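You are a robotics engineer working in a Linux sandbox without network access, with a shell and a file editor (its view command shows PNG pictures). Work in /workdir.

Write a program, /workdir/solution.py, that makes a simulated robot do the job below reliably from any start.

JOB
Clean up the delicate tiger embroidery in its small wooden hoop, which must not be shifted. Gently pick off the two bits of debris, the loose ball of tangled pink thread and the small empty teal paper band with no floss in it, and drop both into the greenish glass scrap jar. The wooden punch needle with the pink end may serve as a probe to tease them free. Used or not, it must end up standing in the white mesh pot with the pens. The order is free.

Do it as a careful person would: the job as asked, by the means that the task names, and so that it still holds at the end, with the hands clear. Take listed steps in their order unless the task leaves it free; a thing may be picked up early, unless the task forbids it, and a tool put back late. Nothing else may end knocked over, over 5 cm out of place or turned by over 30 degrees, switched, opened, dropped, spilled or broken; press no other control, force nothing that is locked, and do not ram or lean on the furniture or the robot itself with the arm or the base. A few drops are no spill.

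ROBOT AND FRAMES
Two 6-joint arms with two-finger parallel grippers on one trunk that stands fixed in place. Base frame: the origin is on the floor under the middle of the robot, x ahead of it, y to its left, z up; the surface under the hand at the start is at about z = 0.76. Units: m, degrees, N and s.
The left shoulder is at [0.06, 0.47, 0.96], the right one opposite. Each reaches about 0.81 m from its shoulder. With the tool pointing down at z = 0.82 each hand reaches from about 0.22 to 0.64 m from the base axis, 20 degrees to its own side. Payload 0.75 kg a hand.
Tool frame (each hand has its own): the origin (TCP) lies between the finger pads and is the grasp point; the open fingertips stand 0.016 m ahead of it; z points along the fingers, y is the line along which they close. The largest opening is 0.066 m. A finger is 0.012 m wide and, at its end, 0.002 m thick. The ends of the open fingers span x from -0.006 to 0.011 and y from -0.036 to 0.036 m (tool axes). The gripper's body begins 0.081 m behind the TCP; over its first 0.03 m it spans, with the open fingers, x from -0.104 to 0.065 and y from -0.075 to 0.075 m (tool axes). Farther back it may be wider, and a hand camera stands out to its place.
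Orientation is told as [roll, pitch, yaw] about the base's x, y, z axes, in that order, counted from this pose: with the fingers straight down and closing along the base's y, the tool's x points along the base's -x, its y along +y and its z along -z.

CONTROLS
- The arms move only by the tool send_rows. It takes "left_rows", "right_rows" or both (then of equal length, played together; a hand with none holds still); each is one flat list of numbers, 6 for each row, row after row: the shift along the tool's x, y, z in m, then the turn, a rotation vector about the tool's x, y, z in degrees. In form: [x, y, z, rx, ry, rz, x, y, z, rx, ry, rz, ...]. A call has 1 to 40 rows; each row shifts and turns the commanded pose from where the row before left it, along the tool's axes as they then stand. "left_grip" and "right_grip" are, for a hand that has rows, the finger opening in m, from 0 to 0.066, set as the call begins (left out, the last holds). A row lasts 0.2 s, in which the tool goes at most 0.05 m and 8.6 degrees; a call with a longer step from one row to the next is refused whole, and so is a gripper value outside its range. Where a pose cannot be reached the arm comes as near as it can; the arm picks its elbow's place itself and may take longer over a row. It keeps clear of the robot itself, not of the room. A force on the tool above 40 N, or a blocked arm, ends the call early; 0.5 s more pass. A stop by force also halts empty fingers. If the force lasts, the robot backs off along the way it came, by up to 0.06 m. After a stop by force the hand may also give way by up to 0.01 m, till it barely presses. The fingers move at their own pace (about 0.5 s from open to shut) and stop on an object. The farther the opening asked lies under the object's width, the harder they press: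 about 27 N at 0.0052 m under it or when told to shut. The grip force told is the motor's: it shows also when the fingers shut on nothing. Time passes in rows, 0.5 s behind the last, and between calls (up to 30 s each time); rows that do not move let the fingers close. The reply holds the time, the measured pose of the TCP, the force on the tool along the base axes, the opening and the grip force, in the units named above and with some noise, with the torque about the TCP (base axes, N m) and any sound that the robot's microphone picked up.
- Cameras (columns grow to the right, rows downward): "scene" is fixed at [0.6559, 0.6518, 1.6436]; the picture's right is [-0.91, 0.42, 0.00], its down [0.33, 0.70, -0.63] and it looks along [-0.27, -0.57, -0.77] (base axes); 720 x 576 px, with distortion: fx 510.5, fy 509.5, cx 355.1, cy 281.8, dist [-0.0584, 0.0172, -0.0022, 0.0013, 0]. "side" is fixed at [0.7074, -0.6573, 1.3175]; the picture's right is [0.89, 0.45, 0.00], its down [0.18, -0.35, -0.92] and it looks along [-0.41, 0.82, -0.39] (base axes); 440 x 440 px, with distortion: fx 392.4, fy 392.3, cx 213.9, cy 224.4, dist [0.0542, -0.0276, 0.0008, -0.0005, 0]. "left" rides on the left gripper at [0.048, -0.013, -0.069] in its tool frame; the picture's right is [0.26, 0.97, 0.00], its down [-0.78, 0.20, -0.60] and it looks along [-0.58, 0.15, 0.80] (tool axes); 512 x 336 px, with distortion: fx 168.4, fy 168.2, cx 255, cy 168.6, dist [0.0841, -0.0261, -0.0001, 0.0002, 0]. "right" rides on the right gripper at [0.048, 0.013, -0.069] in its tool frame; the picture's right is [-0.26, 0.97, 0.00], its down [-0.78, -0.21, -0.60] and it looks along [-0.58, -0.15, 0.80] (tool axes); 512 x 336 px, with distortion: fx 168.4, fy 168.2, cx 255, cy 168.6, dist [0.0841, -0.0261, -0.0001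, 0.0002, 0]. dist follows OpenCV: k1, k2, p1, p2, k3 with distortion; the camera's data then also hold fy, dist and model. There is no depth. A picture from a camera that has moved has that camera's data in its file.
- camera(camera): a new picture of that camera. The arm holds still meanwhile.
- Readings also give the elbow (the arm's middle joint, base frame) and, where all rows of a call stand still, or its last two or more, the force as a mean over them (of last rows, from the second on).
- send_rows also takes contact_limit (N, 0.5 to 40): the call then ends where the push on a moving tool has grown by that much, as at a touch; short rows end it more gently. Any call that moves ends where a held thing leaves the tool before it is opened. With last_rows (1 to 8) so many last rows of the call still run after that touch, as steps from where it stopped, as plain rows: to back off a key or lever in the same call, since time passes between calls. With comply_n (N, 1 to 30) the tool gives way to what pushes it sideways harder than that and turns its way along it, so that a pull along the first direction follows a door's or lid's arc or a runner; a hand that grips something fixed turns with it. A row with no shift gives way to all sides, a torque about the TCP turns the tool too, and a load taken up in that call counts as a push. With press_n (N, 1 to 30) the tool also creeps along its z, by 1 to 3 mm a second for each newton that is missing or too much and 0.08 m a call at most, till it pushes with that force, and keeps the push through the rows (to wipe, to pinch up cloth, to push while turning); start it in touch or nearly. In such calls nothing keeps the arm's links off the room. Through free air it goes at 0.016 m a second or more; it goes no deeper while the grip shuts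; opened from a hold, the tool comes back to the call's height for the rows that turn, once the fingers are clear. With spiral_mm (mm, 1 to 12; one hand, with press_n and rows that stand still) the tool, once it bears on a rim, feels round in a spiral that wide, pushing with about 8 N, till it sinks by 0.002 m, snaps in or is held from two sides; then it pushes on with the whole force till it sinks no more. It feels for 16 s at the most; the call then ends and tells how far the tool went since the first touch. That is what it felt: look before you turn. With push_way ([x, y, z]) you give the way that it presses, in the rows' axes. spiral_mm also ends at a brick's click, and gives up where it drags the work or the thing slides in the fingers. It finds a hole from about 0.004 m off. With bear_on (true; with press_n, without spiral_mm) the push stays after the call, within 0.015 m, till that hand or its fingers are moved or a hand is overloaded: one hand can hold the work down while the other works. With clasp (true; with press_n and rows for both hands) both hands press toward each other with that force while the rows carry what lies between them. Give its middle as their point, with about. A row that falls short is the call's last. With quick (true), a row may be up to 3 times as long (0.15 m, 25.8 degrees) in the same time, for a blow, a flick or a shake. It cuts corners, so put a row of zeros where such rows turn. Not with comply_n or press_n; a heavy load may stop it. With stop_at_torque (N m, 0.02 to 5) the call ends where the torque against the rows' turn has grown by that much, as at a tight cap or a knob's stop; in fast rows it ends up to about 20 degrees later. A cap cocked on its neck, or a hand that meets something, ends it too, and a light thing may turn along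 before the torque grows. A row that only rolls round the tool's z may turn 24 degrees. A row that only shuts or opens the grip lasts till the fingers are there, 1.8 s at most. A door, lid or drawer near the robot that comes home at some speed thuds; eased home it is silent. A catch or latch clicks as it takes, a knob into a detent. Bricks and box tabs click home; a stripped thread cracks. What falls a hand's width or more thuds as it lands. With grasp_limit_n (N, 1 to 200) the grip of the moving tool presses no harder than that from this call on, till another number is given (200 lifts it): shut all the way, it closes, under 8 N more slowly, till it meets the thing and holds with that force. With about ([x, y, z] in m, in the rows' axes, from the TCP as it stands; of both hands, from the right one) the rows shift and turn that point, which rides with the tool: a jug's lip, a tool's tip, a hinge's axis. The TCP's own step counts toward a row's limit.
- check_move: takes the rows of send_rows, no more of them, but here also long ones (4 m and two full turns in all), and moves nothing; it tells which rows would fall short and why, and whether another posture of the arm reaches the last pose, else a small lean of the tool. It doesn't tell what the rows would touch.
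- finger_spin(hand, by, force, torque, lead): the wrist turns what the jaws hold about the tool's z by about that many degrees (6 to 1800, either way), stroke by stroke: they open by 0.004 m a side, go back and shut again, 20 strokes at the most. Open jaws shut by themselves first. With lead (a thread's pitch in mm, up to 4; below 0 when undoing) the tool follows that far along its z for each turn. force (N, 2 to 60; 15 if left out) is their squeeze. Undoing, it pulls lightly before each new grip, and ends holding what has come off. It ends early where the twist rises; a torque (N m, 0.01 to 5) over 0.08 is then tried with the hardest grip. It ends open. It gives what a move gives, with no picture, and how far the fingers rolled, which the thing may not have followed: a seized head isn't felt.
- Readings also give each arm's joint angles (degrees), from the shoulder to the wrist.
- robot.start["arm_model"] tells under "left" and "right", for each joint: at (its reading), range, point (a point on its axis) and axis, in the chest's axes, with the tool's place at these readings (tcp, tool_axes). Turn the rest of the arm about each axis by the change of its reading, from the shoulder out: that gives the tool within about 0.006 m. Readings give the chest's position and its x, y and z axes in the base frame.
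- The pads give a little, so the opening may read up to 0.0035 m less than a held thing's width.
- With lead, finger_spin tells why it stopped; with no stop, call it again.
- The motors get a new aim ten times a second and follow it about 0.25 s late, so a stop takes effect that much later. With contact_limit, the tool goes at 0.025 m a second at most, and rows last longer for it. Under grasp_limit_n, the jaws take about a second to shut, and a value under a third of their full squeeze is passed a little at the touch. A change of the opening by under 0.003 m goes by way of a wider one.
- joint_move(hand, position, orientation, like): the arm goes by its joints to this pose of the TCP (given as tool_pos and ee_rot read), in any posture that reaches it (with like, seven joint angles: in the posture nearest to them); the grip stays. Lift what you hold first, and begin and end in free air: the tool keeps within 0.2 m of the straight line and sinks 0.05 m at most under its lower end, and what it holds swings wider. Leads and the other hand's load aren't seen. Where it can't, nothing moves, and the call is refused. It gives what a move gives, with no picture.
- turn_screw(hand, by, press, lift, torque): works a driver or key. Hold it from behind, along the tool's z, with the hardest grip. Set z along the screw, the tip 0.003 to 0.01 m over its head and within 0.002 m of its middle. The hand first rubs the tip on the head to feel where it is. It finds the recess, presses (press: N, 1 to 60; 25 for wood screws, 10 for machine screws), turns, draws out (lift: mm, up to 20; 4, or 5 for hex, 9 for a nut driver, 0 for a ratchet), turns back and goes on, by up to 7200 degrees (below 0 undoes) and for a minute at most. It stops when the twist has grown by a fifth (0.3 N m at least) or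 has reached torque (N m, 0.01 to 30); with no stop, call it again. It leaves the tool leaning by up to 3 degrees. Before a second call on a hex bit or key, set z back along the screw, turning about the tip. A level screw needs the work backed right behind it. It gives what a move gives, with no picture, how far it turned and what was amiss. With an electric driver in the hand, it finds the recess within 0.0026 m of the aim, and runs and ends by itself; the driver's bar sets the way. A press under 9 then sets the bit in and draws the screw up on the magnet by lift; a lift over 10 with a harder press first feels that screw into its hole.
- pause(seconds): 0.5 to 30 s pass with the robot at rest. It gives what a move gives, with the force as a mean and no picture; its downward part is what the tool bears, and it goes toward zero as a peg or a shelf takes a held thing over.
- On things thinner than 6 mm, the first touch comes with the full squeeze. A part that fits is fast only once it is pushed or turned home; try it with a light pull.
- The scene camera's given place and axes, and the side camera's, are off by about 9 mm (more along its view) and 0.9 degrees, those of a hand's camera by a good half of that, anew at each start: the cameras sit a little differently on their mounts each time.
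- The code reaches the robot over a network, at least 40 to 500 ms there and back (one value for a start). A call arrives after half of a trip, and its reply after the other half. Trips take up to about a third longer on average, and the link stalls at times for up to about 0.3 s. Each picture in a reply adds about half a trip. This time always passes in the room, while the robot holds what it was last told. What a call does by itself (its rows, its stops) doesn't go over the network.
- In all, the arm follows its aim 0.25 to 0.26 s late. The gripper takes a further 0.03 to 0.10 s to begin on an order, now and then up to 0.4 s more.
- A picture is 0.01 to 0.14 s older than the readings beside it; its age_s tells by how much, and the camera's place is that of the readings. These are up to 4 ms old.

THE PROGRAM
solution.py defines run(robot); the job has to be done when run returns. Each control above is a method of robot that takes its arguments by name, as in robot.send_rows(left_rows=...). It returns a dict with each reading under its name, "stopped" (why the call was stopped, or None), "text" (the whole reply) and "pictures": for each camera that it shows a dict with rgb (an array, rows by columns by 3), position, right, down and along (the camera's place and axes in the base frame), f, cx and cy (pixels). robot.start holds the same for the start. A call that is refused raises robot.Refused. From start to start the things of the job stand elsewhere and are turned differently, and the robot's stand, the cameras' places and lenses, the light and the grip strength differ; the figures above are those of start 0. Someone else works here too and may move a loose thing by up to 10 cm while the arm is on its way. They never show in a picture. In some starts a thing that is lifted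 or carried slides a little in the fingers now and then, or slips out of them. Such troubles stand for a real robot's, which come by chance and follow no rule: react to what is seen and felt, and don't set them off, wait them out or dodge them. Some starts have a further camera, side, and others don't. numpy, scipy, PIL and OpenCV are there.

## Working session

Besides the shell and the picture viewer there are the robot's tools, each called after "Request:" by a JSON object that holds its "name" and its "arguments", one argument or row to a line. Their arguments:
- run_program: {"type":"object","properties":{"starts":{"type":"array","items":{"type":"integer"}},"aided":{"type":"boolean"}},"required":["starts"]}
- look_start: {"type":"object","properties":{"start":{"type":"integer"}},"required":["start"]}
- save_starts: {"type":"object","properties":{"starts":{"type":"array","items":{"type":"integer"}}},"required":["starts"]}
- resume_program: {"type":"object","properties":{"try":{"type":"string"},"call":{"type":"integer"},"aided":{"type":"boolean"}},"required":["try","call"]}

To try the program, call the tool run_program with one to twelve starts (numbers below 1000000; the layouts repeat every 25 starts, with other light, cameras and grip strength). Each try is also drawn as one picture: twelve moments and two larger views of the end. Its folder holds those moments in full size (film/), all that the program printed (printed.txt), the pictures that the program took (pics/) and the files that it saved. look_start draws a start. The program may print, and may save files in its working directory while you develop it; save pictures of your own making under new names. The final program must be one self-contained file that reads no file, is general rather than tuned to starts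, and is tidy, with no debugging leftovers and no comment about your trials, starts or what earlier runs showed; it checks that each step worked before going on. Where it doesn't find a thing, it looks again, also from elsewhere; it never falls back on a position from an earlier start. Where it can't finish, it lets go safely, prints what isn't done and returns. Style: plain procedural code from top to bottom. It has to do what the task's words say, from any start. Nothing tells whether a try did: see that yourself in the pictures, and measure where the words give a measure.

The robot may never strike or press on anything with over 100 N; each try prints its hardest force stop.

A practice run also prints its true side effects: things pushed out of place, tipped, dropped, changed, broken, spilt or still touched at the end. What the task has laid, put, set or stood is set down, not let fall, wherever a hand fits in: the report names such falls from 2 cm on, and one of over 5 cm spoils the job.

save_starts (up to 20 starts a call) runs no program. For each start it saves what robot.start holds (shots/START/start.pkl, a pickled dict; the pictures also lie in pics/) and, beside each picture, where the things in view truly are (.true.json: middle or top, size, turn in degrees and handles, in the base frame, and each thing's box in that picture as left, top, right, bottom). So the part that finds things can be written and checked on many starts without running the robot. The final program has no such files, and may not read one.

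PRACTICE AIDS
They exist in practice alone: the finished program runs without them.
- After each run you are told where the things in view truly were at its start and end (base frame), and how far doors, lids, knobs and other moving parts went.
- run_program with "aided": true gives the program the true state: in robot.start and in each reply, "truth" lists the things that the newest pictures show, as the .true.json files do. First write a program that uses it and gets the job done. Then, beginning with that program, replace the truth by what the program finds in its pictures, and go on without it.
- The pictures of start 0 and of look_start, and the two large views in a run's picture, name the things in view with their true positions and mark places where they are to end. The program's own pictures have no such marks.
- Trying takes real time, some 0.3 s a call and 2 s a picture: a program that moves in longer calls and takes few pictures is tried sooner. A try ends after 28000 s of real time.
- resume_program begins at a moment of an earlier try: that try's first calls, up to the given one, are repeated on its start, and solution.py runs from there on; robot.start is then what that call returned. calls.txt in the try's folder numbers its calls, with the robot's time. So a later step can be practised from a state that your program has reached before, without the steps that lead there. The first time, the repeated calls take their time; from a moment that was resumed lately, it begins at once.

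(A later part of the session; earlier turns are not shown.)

```bash
cd /workdir; ls; wc -l parts/*.py; python3 dev/rep.py 050 2>&1 | tail -120
```

```text
dev
out
parts
pics
runs
shots
solution.py
start0
  107 parts/a_head.py
  188 parts/b_pic.py
  132 parts/c_find.py
  355 parts/d_arm.py
  186 parts/e_debris.py
  232 parts/f_needle.py
   26 parts/g_run.py
 1226 total
start100 thread top 10 | e-1.7 e-0.6 tangle[4] gap 2.1 w 22.9 lift(tilt 0.3 miss 0) jar:190 e0.8 band[3] gap 3.6 w 25.8 lift(tilt 0.2 miss 0) jar:342 plan [12. -9.] gap 5.1 free 10.5 [-25.   6.] 
     left e0.8 needle[3] w 17.3 held [-6.4 10.8] slope -5 plan [  9. -12.] gap 4.9 free 6.1 [-30.   6.] r0.70 st147/7.9 r0.74 st103/1.5 r0.81 st51/2.6 in [0.1 1.1 0.4] stand 0.52
start1924 thread top 10 | e-0.5 tangle[3] gap 2.5 w 22.0 lift(tilt 0.6 miss 0) jar:40 e0.8 band[3] gap 3.2 w 26.0 lift(tilt 0.9 miss 0) jar:298 plan [12. -6.] gap 5.9 free 5.9 [-20.   6.] 
     left e1.3 e-0.6 needle[3] w 17.5 held [-8.7  9.5] slope -7 plan [ 9. -9.] gap 4.6 free 4.7 [-25.   6.] r0.76 st153/12.1 r0.73 st101/2.1 r0.76 st53/3.2 in [0.5 0.5 0.4] stand 0.57
start20027 thread top 16 | e0.1 tangle[3] gap 3.7 w 20.6 lift(tilt 0.6 miss 0) jar:156 e1.4 e0.7 band[3] gap 3.5 w 25.7 lift(tilt 0.6 miss 0) jar:342 plan [  9. -12.] gap 4.0 free 4.1 [-30.   6.] 
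     left e1.0 needle[3] w 17.4 held [-6. 10.] slope -6 plan [  9. -12.] gap 4.0 free 4.4 [-30.   6.] r0.73 st141/37.3 r0.79 st109/2.3 r0.80 st45/2.7 in [ 0.4 -1.   0.8] stand 0.76
start306 thread top 19 | e-2.5 e-0.8 tangle[3] gap 0.9 w 23.9 lift(tilt 0.4 miss 0) jar:154 e1.6 e-0.4 band[3] gap -0.1 w 25.7 lift(tilt 0.7 miss 0) jar:184 plan [12. -6.] gap 5.9 free 5.0 [-20.   6.] 
     left e1.6 e1.3 e1.9 e0.4 needle[4] w 17.5 held [-10.2  10.2] slope -7 plan [ 9. -9.] gap 4.6 free 4.0 [-25.   6.] r0.77 st148/48.5 r0.70 st97/4.6 r0.73 st53/3.2 in [ 0.1 -0.5  0.8] stand 0.53
start31130 thread top 10 | e1.5 e1.1 tangle[3] gap 4.9 w 23.5 lift(tilt 1.0 miss 0) jar:178 e0.3 band[3] gap 3.0 w 25.9 lift(tilt 1.0 miss 0) jar:354 plan [12. -9.] gap 5.2 free 8.9 [-20.   6.] 
     left e1.9 e1.0 needle[4] w 17.2 held [-6.6  9.2] slope -3 plan [12. -9.] gap 5.2 free 7.0 [-20.   6.] r0.73 st135/10.9 r0.73 st107/2.6 r0.64 st51/1.3 in [ 0.1 -0.6  0.9] stand 0.58
start42233 thread top 10 | e0.5 tangle[3] gap 3.4 w 23.7 lift(tilt 0.3 miss 0) jar:180 e-0.2 band[3] gap 2.7 w 25.9 lift(tilt 0.5 miss 0) jar:206 plan [12. -6.] gap 5.9 free 10.2 [-20.   6.] 
     left e-0.3 needle[3] w 17.5 held [-5.3  9. ] slope -4 plan [12. -6.] gap 5.9 free 6.6 [-20.   6.] r0.81 st135/8.5 r0.70 st108/2.1 r0.86 st49/1.9 in [ 0.3 -0.8  0.3] stand 0.61
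start53336 thread top 10 | e1.1 e0.6 tangle[3] gap 4.1 w 23.5 lift(tilt 0.4 miss 0) jar:214 e-0.2 band[3] gap 2.7 w 26.0 lift(tilt 0.8 miss 0) jar:295 plan [  9. -12.] gap 4.9 free 8.0 [-30.   6.] 
     left TOUCH(-3.7 9.0N 1.9) e4.8 needle[4] w 17.3 held [-6.8 13.6] slope -3 plan [  9. -12.] gap 4.9 free 7.8 [-30.   6.] r0.80 st131/12.2 r0.84 st105/3.6 r0.86 st51/1.4 in [-0.6  0.7  0.5] stand 0.53
start64439 thread top 12 | e1.8 e0.9 tangle[3] gap 2.2 w 21.0 lift(tilt 0.7 miss 0) jar:76 e-1.0 band[3] gap 1.6 w 26.1 lift(tilt 0.5 miss 0) jar:286 plan [ 9. -9.] gap 0.5 free 0.3 [-20.   6.] 
     left e0.7 needle[3] w 17.4 held [-7.6 10.2] slope -11 plan [ 9. -9.] gap 0.6 free 1.0 [-25.   6.] r0.74 st143/25.3 r0.61 st107/1.4 r0.69 st49/2.7 in [1.3 1.  0.5] stand 0.51
start75542 thread top 11 | e-1.0 tangle[4] gap 1.8 w 21.6 lift(tilt 0.5 miss 0) jar:92 e2.9 e1.8 e-1.3 e0.2 band[3] gap 5.8 w 25.9 lift(tilt 0.4 miss 0) jar:0 jar:0 cand [404.3 205.9] True TOUCH(-3.0 10.3N 25.1) e25.1 e-0.1 band[5] gap 1.8 w 11.8 jar:255 plan [12. -6.] gap 5.9 free 7.5 [-20.   6.] 
     right e-1.1 needle[3] w 17.3 held [-5.1  7.2] slope -2 plan [12. -6.] gap 5.9 free 7.4 [-20.   6.] r0.79 st131/14.8 r0.77 st107/2.1 r0.73 st48/2.7 in [0.4 0.5 0.9] stand 0.79
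start86645 thread top 10 | e-1.9 e-0.2 tangle[3] gap 3.2 w 21.5 lift(tilt 0.6 miss 0) jar:28 e1.1 e0.7 band[3] gap 3.5 w 25.9 lift(tilt 0.6 miss 0) jar:279 plan [12. -6.] gap 5.8 free 7.5 [-15.   6.] 
     left e1.1 needle[3] w 17.3 held [-9.5 10.3] slope -2 plan [12. -6.] gap 5.8 free 7.1 [-15.   6.] r0.76 st137/12.4 r0.81 st107/4.6 r0.71 st48/1.2 in [-0.4 -2.   0.4] stand 0.63
```

```bash
cd /workdir; cat parts/a_head.py parts/b_pic.py parts/c_find.py
```

```text
"""Pick two bits of debris off an embroidery into the scrap jar; stand the punch needle in the pen pot.

The arms' readings are some degrees and millimetres off, so every fine step is guided by pictures:
each hand camera is calibrated on its own fingertips, and the things are measured by their outlines.
Lengths are in metres and joint angles in degrees.
"""
from contextlib import suppress
from itertools import chain, combinations

import cv2
import numpy as np
from scipy.ndimage import gaussian_filter1d, map_coordinates
from scipy.optimize import least_squares
from scipy.spatial.distance import cdist
from scipy.spatial.transform import Rotation

HANDS = ("left", "right")
UP = np.array([0.0, 0.0, 1.0])
TABLE_Z = 0.76
WORK_MIDDLE, WORK_SPAN = np.array([0.5, 0.1, TABLE_Z]), 0.5

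# Round things: image to search in, image to measure in, least contrast, least rating, and rings as
# (radius, height, is a line). A ring that is no line is an edge at which the image falls outward.
ROUND = {
    "hoop": ("linen", "white", 0.05, 0.45, [(0.0500, 0.013, False)]),
    "jar": ("glass", "green", 0.008, 0.42, [(0.0317, 0.0845, True), (0.0353, 0.006, False)]),
    "pot": ("mesh", "cool", 0.008, 0.45, [(0.0390, 0.0960, True), (0.0417, 0.008, False)]),
}
RIM_GREEN = {"hoop": (-1.0, 0.055), "jar": (0.02, 1.0), "pot": (-0.05, 0.055)}
SURE_RATING = 0.6
HOOP_INNER, HOOP_CLOTH = 0.050, 0.0133
JAR_RADIUS, JAR_TOP = 0.037, 0.086
POT_RADIUS, POT_INNER, POT_FLOOR, POT_TOP = 0.040, 0.037, 0.002, 0.098
PEN_LENGTH, PEN_RADIUS = 0.142, 0.0055
BULK = {"hoop": (0.054, 0.013), "jar": (JAR_RADIUS, JAR_TOP), "pot": (0.052, 0.128)}  # radius and height to keep out of

# The punch needle: radius by distance from its pink end.
NEEDLE_LENGTH = 0.128
NEEDLE_AT = np.array([0.0, 0.003, 0.023, 0.024, 0.050, 0.073, 0.088, 0.104, 0.105, 0.128])
NEEDLE_RADIUS = np.array([0.0065, 0.0089, 0.0089, 0.0078, 0.0073, 0.0065, 0.0078, 0.003, 0.0015, 0.001])
NEEDLE_HELD_AT, NEEDLE_OPENING, NEEDLE_RELEASE, NEEDLE_GAP = 0.011, 0.032, 0.026, 0.010

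# Debris: colour, height of its middle, least and most area from above, and the force of the pinch.
DEBRIS = {
    "thread tangle": ("pink", 0.008, (1.15e-4, 9e-4), 3),
    "paper band": ("teal", 0.003, (1.0e-4, 9e-4), 6),
}
PINCH_OPENING, PINCH_GAP, FULL_FORCE = 0.038, 0.0028, 200
IN_JAR, SNAG_TILT = 25, 0.06

# The gripper in tool axes: the fingertips' edge, and the slopes of a finger's two visible edges.
TIP_Z, TIP_FRONT, TIP_BACK, PAD_X = 0.016, 0.0086, -0.0017, 0.004
FRONT_EDGE, BACK_EDGE = np.array([0.195, 0.446, -1.0]), np.array([-0.328, 0.080, -1.0])
OPEN, LET_GO = 0.066, 0.014

# The arms: links, usable joint ranges, and how far a joint's command runs ahead of it, falling and rising.
SHOULDER = {"left": np.array([0.06, 0.47, 0.96]), "right": np.array([0.06, -0.47, 0.96])}
UPPER_ARM, FOREARM, HAND_LENGTH, WRIST_REACH = 0.3059, 0.3, 0.2, 0.583
WRIST_AXES = np.array([[0.0, 0.0, -1.0], [0.0, 1.0, 0.0], [1.0, 0.0, 0.0]])
JOINT_LOW, JOINT_HIGH = np.array([-110, 10, 32, -165, 20, -165]), np.array([110, 130, 145, 165, 122, 165])
LEAD_FALLING = np.array([-0.1, -0.5, -0.55, -0.15, -0.25, -0.15])
LEAD_RISING = np.array([0.1, 1.3, 0.2, 0.15, 0.25, 0.15])
JOINT_SLACK, SHOULDER_JOINT = np.array([0.12, 0.5, 0.4, 0.35, 0.35, 0.6]), np.array([0, 1, 0, 0, 0, 0])
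LEAD_RESTING = (LEAD_FALLING + LEAD_RISING) / 2
TOUCH_FORCE, STALL = 8.5, 0.02
DOWN = np.diag([-1.0, 1.0, -1.0])
TRAVEL_Z, FAR_OFF, STAND_OFF = 0.96, 0.065, 0.024
ATTEMPTS = 10


# ---------------------------------------------------------------- geometry

def unit(v):
    return v / np.maximum(np.linalg.norm(v, axis=-1, keepdims=True), 1e-12)


def turn(vector):
    return Rotation.from_rotvec(vector).as_matrix()


def swing(a, b):
    """The shortest rotation that takes direction a to direction b."""
    axis = np.cross(a, b)
    return turn(unit(axis) * np.arctan2(np.linalg.norm(axis), a @ b))


def heading(angle):
    return np.stack([np.cos(angle), np.sin(angle), np.zeros_like(angle)], -1)


def grid(*ranges):
    return np.stack(np.meshgrid(*ranges, indexing="ij"), -1).reshape(-1, len(ranges))


def ramp(value, low, high):
    return np.clip((value - low) / (high - low), 0, 1)


def flat_distance(a, b):
    return np.linalg.norm((a - b)[..., :2], axis=-1)


def segment_distance(points, a, b):
    share = np.clip((points - a) @ (b - a) / ((b - a) @ (b - a)), 0, 1)
    return np.linalg.norm(points - a - share[..., None] * (b - a), axis=-1)


# ---------------------------------------------------------------- pictures

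def project(view, points):
    local = (points - view["place"]) @ view["axes"]
    depth = np.maximum(local[..., 2], 1e-3)
    x, y = local[..., 0] / depth, local[..., 1] / depth
    k1, k2, p1, p2, k3 = view["dist"]
    r2 = np.minimum(x * x + y * y, 3.2)
    gain = 1 + r2 * (k1 + r2 * (k2 + r2 * k3))
    x, y = np.clip(x, -5, 5), np.clip(y, -5, 5)
    bent = np.stack([x * gain + 2 * p1 * x * y + p2 * (r2 + 2 * x * x),
                     y * gain + 2 * p2 * x * y + p1 * (r2 + 2 * y * y)], -1)
    return bent * view["focal"] + view["centre"]


def sample(image, pixels, outside=0.0):
    return map_coordinates(image, [pixels[..., 1], pixels[..., 0]], order=1, cval=outside)


def blur(image, sigma):
    return cv2.GaussianBlur(image, (0, 0), sigma)


def make_view(picture):
    """A camera's geometry, and its picture as feature images balanced on the table's colour."""
    axes = np.column_stack([picture["right"], picture["down"], picture["along"]])
    view = {"place": np.array(picture["position"], float), "axes": Rotation.from_matrix(axes).as_matrix(),
            "focal": np.array([picture["f"], picture.get("fy", picture["f"])]),
            "centre": np.array([picture["cx"], picture["cy"]]), "dist": picture.get("dist", np.zeros(5)),
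            "slack": 0.015}
    rgb = blur(picture["rgb"].astype(np.float32), 0.6) + 10
    table = project(view, grid(np.arange(0.26, 0.72, 0.01), np.arange(-0.25, 0.7, 0.01), [TABLE_Z]))
    colours = np.stack([sample(rgb[..., c], table) for c in range(3)], -1)
    colours = colours[colours[:, 1] > 0]
    if len(colours) < 100:
        colours = rgb[::4, ::4].reshape(-1, 3)
    plain = np.median(colours[colours[:, 1] >= 0.7 * np.percentile(colours[:, 1], 90)], axis=0)
    r, g, b = np.log(rgb / plain).transpose(2, 0, 1)
    view.update(
        light=np.exp(g), white=np.exp(b), green=g - r, cool=b - r, unlike_wood=np.exp(g) - np.exp(r),
        linen=ramp(b, -1.0, 0.0), bare=ramp(g, -1.2, -0.9) * ramp(abs(r - g), 0.25, 0.15) * ramp(b - g, -0.35, -0.2),
        glass=ramp(g - r, 0.02, 0.12) * ramp(g - r, 0.5, 0.35) * ramp(g - b, -0.04, 0.0) * ramp(g, -1.6, -1.2),
        mesh=ramp(b - r, -0.02, 0.12) * ramp(g, -1.4, -0.8),
        teal=ramp(g - r, 0.2, 0.4) * ramp(b - g, -0.15, -0.05) * ramp(b - g, 0.45, 0.3),
        pink=ramp(r - g, 0.12, 0.3) * ramp(b - g, 0.0, 0.12),
        brown=ramp(r - g, 0.08, 0.22) * ramp(b - g, -0.02, -0.12))
    return view


def top_view(view, image, middle, span, step, normal=UP):
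    """An image redrawn on a plane, and the place of each of its cells."""
    side = np.arange(-span, span + step / 2, step)
    cells = grid(side, side, [0.0]) @ swing(UP, normal).T + middle
    cells = cells.reshape(len(side), len(side), 3)
    return sample(image, project(view, cells)).astype(np.float32), cells


def peaks(heat, count, apart):
    """The cells of the highest local maxima, best first."""
    tops = np.argwhere((heat >= cv2.dilate(heat, np.ones((apart, apart)))) & (heat > 0))
    return [tuple(cell) for cell in tops[np.argsort(-heat[tuple(tops.T)])[:count]]]


def trace(image, pixels, normals, reach, ridge):
    """Shift along each normal to the strongest rising edge (or ridge that wide), and its strength."""
    steps = np.arange(-reach - 6, reach + 6.1, 0.25)
    lines = pixels[:, None] + steps[None, :, None] * normals[:, None]
    profile = sample(image, lines, np.nan)
    if ridge:
        narrow, wide = (gaussian_filter1d(profile, sigma, truncate=3) for sigma in (2 * ridge, 4 * ridge))
        response = 2 * (narrow - wide)
    else:
        response = 4 * gaussian_filter1d(profile, 2.0, order=1)
    response, steps = np.nan_to_num(response[:, 24:-24]), steps[24:-24]
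    best, each = np.clip(response.argmax(1), 1, len(steps) - 2), np.arange(len(pixels))
    before, top, after = (response[each, best + k] for k in (-1, 0, 1))
    shift = steps[best] + 0.25 * np.clip(0.5 * (before - after) / np.minimum(before - 2 * top + after, -1e-9), -1, 1)
    return shift, np.where((top >= before) & (top >= after), top, 0)


def fit_outline(shape, guess, spread, reaches, floor):
    """Fit a model's curves to the pictures. Returns its parameters and each curve's share that is seen.

    shape(parameters) lists the curves as (view, image, ridge width or 0, points, tangents).
    """
    found = guess
    for reach in reaches:
        marks = []
        for view, image, ridge, points, tangents in shape(found):
            pixels = project(view, points)
            normals = unit(project(view, points + 1e-4 * tangents) - pixels) @ np.array([[0, 1], [-1, 0]])
            shift, strength = trace(image, pixels, normals, reach, ridge)
            marks.append((pixels + shift[:, None] * normals, normals, strength > floor))

        def gaps(values):
            return [((project(curve[0], curve[3]) - mark) * normals).sum(1) * strong
                    for curve, (mark, normals, strong) in zip(shape(values), marks)]

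        found = least_squares(lambda values: np.concatenate(gaps(values) + [0.5 * (values - guess) / spread]),
                              found, loss="cauchy", f_scale=max(0.4, reach / 5), x_scale=spread, max_nfev=15).x
    return found, np.array([np.mean(mark[2] & (abs(gap) < 0.7)) for mark, gap in zip(marks, gaps(found))])


# ---------------------------------------------------------------- finding things

def finger_outline(opening):
    points, tangents = [], []
    for side in (-1, 1):
        mirror = np.array([1, side, 1])
        front, back = (np.array([x, opening / 2, TIP_Z]) * mirror for x in (TIP_FRONT, TIP_BACK))
        for start, way, low, high, sense in ((front, FRONT_EDGE * mirror, 0.003, 0.022, -side),
                                             (front, back - front, 0.2, 0.8, side),
                                             (back, BACK_EDGE * mirror, 0.004, 0.028, side)):
            points.append(start + np.linspace(low, high, 12)[:, None] * way)
            tangents.append(np.tile(unit(way) * sense, (12, 1)))
    return np.concatenate(points), np.concatenate(tangents)


def find_mount(view, opening):
    """A hand camera's true place and axes in the tool frame, from its picture of the fingers, or None."""
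    points, tangents = finger_outline(opening)
    pixels = project(view, points)
    normals = unit(project(view, points + 1e-4 * tangents) - pixels) @ np.array([[0, 1], [-1, 0]])
    shifts = grid(np.arange(-0.013, 0.0131, 0.001), np.arange(-0.012, 0.0121, 0.001), np.arange(-0.02, 0.0201, 0.002))
    tried, light = project(view, points[::2] - shifts[:, None]), blur(view["light"], 1.2)
    contrast = (sample(light, tried + 2 * normals[::2]) - sample(light, tried - 2 * normals[::2])).mean(1)

    def mounted(values):
        return dict(view, place=view["place"] + values[:3], axes=turn(values[3:]) @ view["axes"])

    values, seen = fit_outline(
        lambda values: [(mounted(values), view["light"], 0, points[part], tangents[part])
                        for part in np.arange(72).reshape(6, 12)],
        np.r_[shifts[contrast.argmax()], 0, 0, 0], np.full(6, 0.008), (4, 2, 2), 0.04)
    return (mounted(values)["place"], mounted(values)["axes"]) if seen.min() > 0.5 and seen.mean() > 0.8 else None


def ring(values, radius, height):
    """Points and tangents of a ring on a thing whose foot and tilt are given by five values."""
    outward = heading(np.linspace(0, 2 * np.pi, 90, endpoint=False))
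    tilt = turn(np.r_[values[3:], 0])
    return values[:3] + (radius * outward + height * UP) @ tilt.T, np.cross(UP, outward) @ tilt.T


def has_its_rim(view, name, values):
    """Whether the rim's colour suits the thing: it tells the jar from the pot, which is much like it in shape."""
    pixels = project(view, ring(values, *ROUND[name][4][0][:2])[0])
    green = sample(view["green"], pixels)[sample(view["light"], pixels) > 0.3]
    return len(green) > 0 and RIM_GREEN[name][0] < np.median(green) < RIM_GREEN[name][1]


def find_round(view, name, near=WORK_MIDDLE, span=WORK_SPAN):
    """The hoop, jar or pot in a view, as its foot's middle, its upward axis and a rating, or None."""
    search, feature, floor, least, rings = ROUND[name]
    image, slack, step, border = view[feature], view["slack"], 0.002, 32
    cell_radius = np.linalg.norm(grid(*[np.arange(-border, border + 1) * step] * 2), axis=1)

    def band(radius):
        weights = np.exp(-0.5 * ((cell_radius - radius) / 0.0013) ** 2).astype(np.float32)
        return weights.reshape(2 * border + 1, -1) / weights.sum()

    candidates, (count, apart, fits) = [], (5, 31, 25) if span > 0.2 else (3, 9, 4)
    for lift in np.arange(-2, 3) * 0.01 if slack > 0.03 else [0.0]:
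        heat = 0
        for index, (radius, height, line) in enumerate(rings):
            middle = np.r_[near[:2], TABLE_Z + height + lift]
            redrawn, cells = top_view(view, view[search], middle, span + border * step, step)
            inner, on, outer = (cv2.filter2D(redrawn, -1, band(radius + shift))[border:-border, border:-border]
                                for shift in ((-0.005, 0, 0.005) if line else (-0.003, 0, 0.0025)))
            match = on - 0.3 * inner - 0.7 * outer if line else inner - outer
            heat = heat + (cv2.dilate(match, np.ones((1 + 2 * round(slack * 50),) * 2)) if index else match)
        candidates += [(heat[cell], cells[border:, border:][cell] - height * UP) for cell in peaks(heat, count, apart)]

    best, falling = None, -image
    for _, foot in sorted(candidates, key=lambda candidate: -candidate[0])[:fits]:
        scale = view["focal"][0] / np.linalg.norm(foot + rings[0][1] * UP - view["place"])
        width, reaches = np.clip(0.003 * scale, 1.8, 3.5), (8, 5, 5, 3, 2) if scale > 1000 else (5, 3, 2)
        values, seen = fit_outline(
            lambda values: [(view, image if line else falling, width * line, *ring(values, radius, height))
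                            for radius, height, line in rings],
            np.r_[foot, 0, 0], np.r_[0.02, 0.02, 0.3 * slack, slack, slack], reaches, floor)
        rating = seen.prod() ** (1 / len(rings))
        stands = abs(values[2] - TABLE_Z) < 0.05 and np.linalg.norm(values[3:]) < 0.3
        if rating > (best["rating"] if best else least) and stands and (span < 0.1 or has_its_rim(view, name, values)):
            best = {"foot": values[:3], "up": turn(np.r_[values[3:], 0])[:, 2], "rating": rating}
    return best


def find_debris(view, name, near, span, normal=UP):
    """Blobs of this debris's colour and size on the plane through near, largest first."""
    colour, height, (least, most) = DEBRIS[name][:3]
    step = max(0.0005, span / 250)
    redrawn, cells = top_view(view, view[colour], near + height * normal, span, step, normal)
    mask = (blur(redrawn, 0.0015 / step) > 0.45).astype(np.uint8)
    blobs = []
    for contour in cv2.findContours(mask, cv2.RETR_EXTERNAL, cv2.CHAIN_APPROX_SIMPLE)[0]:
        area = cv2.contourArea(contour) * step ** 2
        corners = cv2.boxPoints(cv2.minAreaRect(contour))[:, ::-1] @ np.stack(
            [cells[1, 0] - cells[0, 0], cells[0, 1] - cells[0, 0]]) + cells[0, 0]
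        length = max(corners[2] - corners[1], corners[1] - corners[0], key=np.linalg.norm)
        if least < area < most and np.linalg.norm(length) < 0.042:
            blobs.append({"name": name, "foot": corners.mean(0) - height * normal, "way": unit(length),
                          "up": normal, "area": area})
    return sorted(blobs, key=lambda blob: -blob["area"])


def needle_match(view, ends, ways):
    """How well each pose (pink end, direction to the tip) matches a wooden handle in the view."""
    def seen(colour, at, aside=0.0):
        points = ends[:, None] + np.asarray(at)[:, None] * ways[:, None] + aside * across[:, None]
        return sample(view[colour], project(view, points))

    across, at = unit(np.cross(ways, ends - view["place"])), np.linspace(0.03, 0.095, 7)
    body = (seen("brown", at, 0.003) + seen("brown", at, -0.003)) / 2
    flanks = (seen("brown", at, 0.014) + seen("brown", at, -0.014)) / 2
    return (body - flanks).mean(1) - 0.2 * seen("brown", [0.112])[:, 0] + 0.2 * seen("pink", [0.008, 0.019]).mean(1)


def fit_needle(views, end, way, spread, reaches=(4, 3, 2)):
    """Refine the needle's pose on its outline. The rating is the share of the outline seen in each view."""
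    first = unit(np.cross(way, UP if abs(way[2]) < 0.9 else [1.0, 0.0, 0.0]))
    at = np.r_[np.linspace(0.006, 0.020, 6), np.linspace(0.028, 0.085, 16), np.linspace(0.091, 0.101, 6)]
    radius = np.interp(at, NEEDLE_AT, NEEDLE_RADIUS)
    slope = (np.interp(at + 1e-4, NEEDLE_AT, NEEDLE_RADIUS) - radius) / 1e-4
    arc = np.linspace(-0.8, 0.8, 7)[:, None]

    def pose(values):
        return end + values[:3], unit(way + values[3] * first + values[4] * np.cross(way, first))

    def shape(values):
        start, along = pose(values)
        curves = []
        for view in views:
            across = unit(np.cross(along, start - view["place"]))
            facing = np.cross(along, across)
            points = [start + at[:, None] * along + side * radius[:, None] * across for side in (1, -1)]
            tangents = [-side * along - slope[:, None] * across for side in (1, -1)]
            for place, size in ((0.0232, 0.009), (0.104, 0.002)):
                points.append(start + place * along + size * (np.cos(arc) * facing + np.sin(arc) * across))
                tangents.append(np.cos(arc) * across - np.sin(arc) * facing)
            curves.append((view, view["unlike_wood"], 0, np.concatenate(points), np.concatenate(tangents)))
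        return curves

    values, seen = fit_outline(shape, np.zeros(5), spread, reaches, 0.008)
    start, along = pose(values)
    return {"end": start, "way": along, "rating": seen}


def find_lying_needle(view, near=WORK_MIDDLE, span=WORK_SPAN, least=0.6):
    """The needle lying on the table, or None. Its distance is told by its size in a close view only."""
    redrawn, cells = top_view(view, view["pink"], np.r_[near[:2], TABLE_Z + 0.009], span, 0.002)
    heat = blur(redrawn, 2.5)
    spots = [cells[cell] for cell in peaks(heat * (heat > 0.3), 30, 7)]
    if not spots:
        return None
    ways = np.tile(heading(np.radians(np.arange(0, 360, 3.0))), (len(spots), 1))
    ends = np.repeat(spots, 120, axis=0) - 0.013 * ways
    match = needle_match(view, ends, ways)
    end, way = ends[match.argmax()], ways[match.argmax()]
    close = np.linalg.norm(end - view["place"]) < 0.18
    reaches = (10, 5, 3, 2) if close else (4, 3, 2)
    needle = fit_needle([view], end, way, np.array([0.02, 0.02, 0.01, 0.2, 0.07]), reaches)
    note("lying", match.max(), needle)
    if min(match.max(), needle["rating"][0]) < least:
        return None
    rays = needle["end"] + np.outer([0, 0.09], needle["way"]) - view["place"]
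    end, neck = view["place"] + rays * (TABLE_Z + 0.009 - view["place"][2]) / rays[:, 2:]
    return needle if close else {"end": end, "way": unit(neck - end)}


def seen_from_pot(view, pot):
    """The same view in the pot's own frame: origin under its middle, z truly up."""
    level = swing(pot["up"], UP)
    return dict(view, place=level @ (view["place"] - pot["foot"]), axes=level @ view["axes"])


def find_pens(views):
    """The pens that lean in the pot, as their ends in the pot's frame: lines that are dark in all views."""
    angles = np.radians(grid(np.arange(0, 360, 4.0), np.arange(130, 231, 4.0)))
    feet = (POT_INNER - PEN_RADIUS) * heading(angles[:, 0]) + 0.006 * UP
    ways = unit((POT_INNER - PEN_RADIUS) * heading(angles.sum(1)) + POT_TOP * UP - feet)
    points = feet[:, None] + np.linspace(0.01, 0.125, 16)[:, None] * ways[:, None]
    match = np.min([sample(ramp(blur(view["light"], 1.0), 0.75, 0.15), project(view, points))
                    for view in views], axis=0).mean(1)
    pens = []
    while len(pens) < 2 and match.max() > 0.2:
        best = match.argmax()
        pens.append((feet[best], feet[best] + PEN_LENGTH * ways[best]))
        match[(segment_distance(points, *pens[-1]) < 0.016).mean(1) > 0.5] = 0
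    return pens


def find_held_needle(views, end, way, span):
    """The needle within a span of an expected pose, from views in the pot's frame, or None."""
    if len(views) < 2:
        return None
    shifts = grid(*[np.linspace(-span, span, 21)] * 3)
    for tilts in ([np.zeros(3)], grid(*[np.linspace(-6, 6, 7) * span] * 2, [0.0])):
        ways = np.repeat(turn(tilts) @ way, len(shifts), axis=0)
        ends = end + 0.06 * (way - ways) + np.tile(shifts, (len(tilts), 1))
        best = sum(needle_match(view, ends, ways) for view in views).argmax()
        end, way, shifts = ends[best], ways[best], grid(*[np.linspace(-0.15, 0.15, 7) * span] * 3)
    needle = fit_needle(views, end, way, np.array([0.01, 0.01, 0.01, 0.1, 0.1]))
    note("held", needle)
    return needle if (needle["rating"] > 0.35).sum() >= 2 else None


def find_standing_needle(views):
    """Whether two of these views in the pot's frame show the needle standing on its tip in it."""
    if len(views) < 2:
        return False
    spots = grid(*[np.arange(-0.036, 0.037, 0.004)] * 2, [0.0])
    spots = spots[np.linalg.norm(spots, axis=1) < POT_INNER]
    tips, rims = np.repeat(spots[::3], len(spots), axis=0) + POT_FLOOR * UP, np.tile(spots, (len(spots[::3]), 1))
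    ways = unit(tips - rims - POT_TOP * UP)
    match = np.sort([needle_match(view, tips - NEEDLE_LENGTH * ways, ways) for view in views], axis=0)[-2:].mean(0)
    note("standing", match.max(), tips[match.argmax()], ways[match.argmax()])
    return match.max() > 0.3
```

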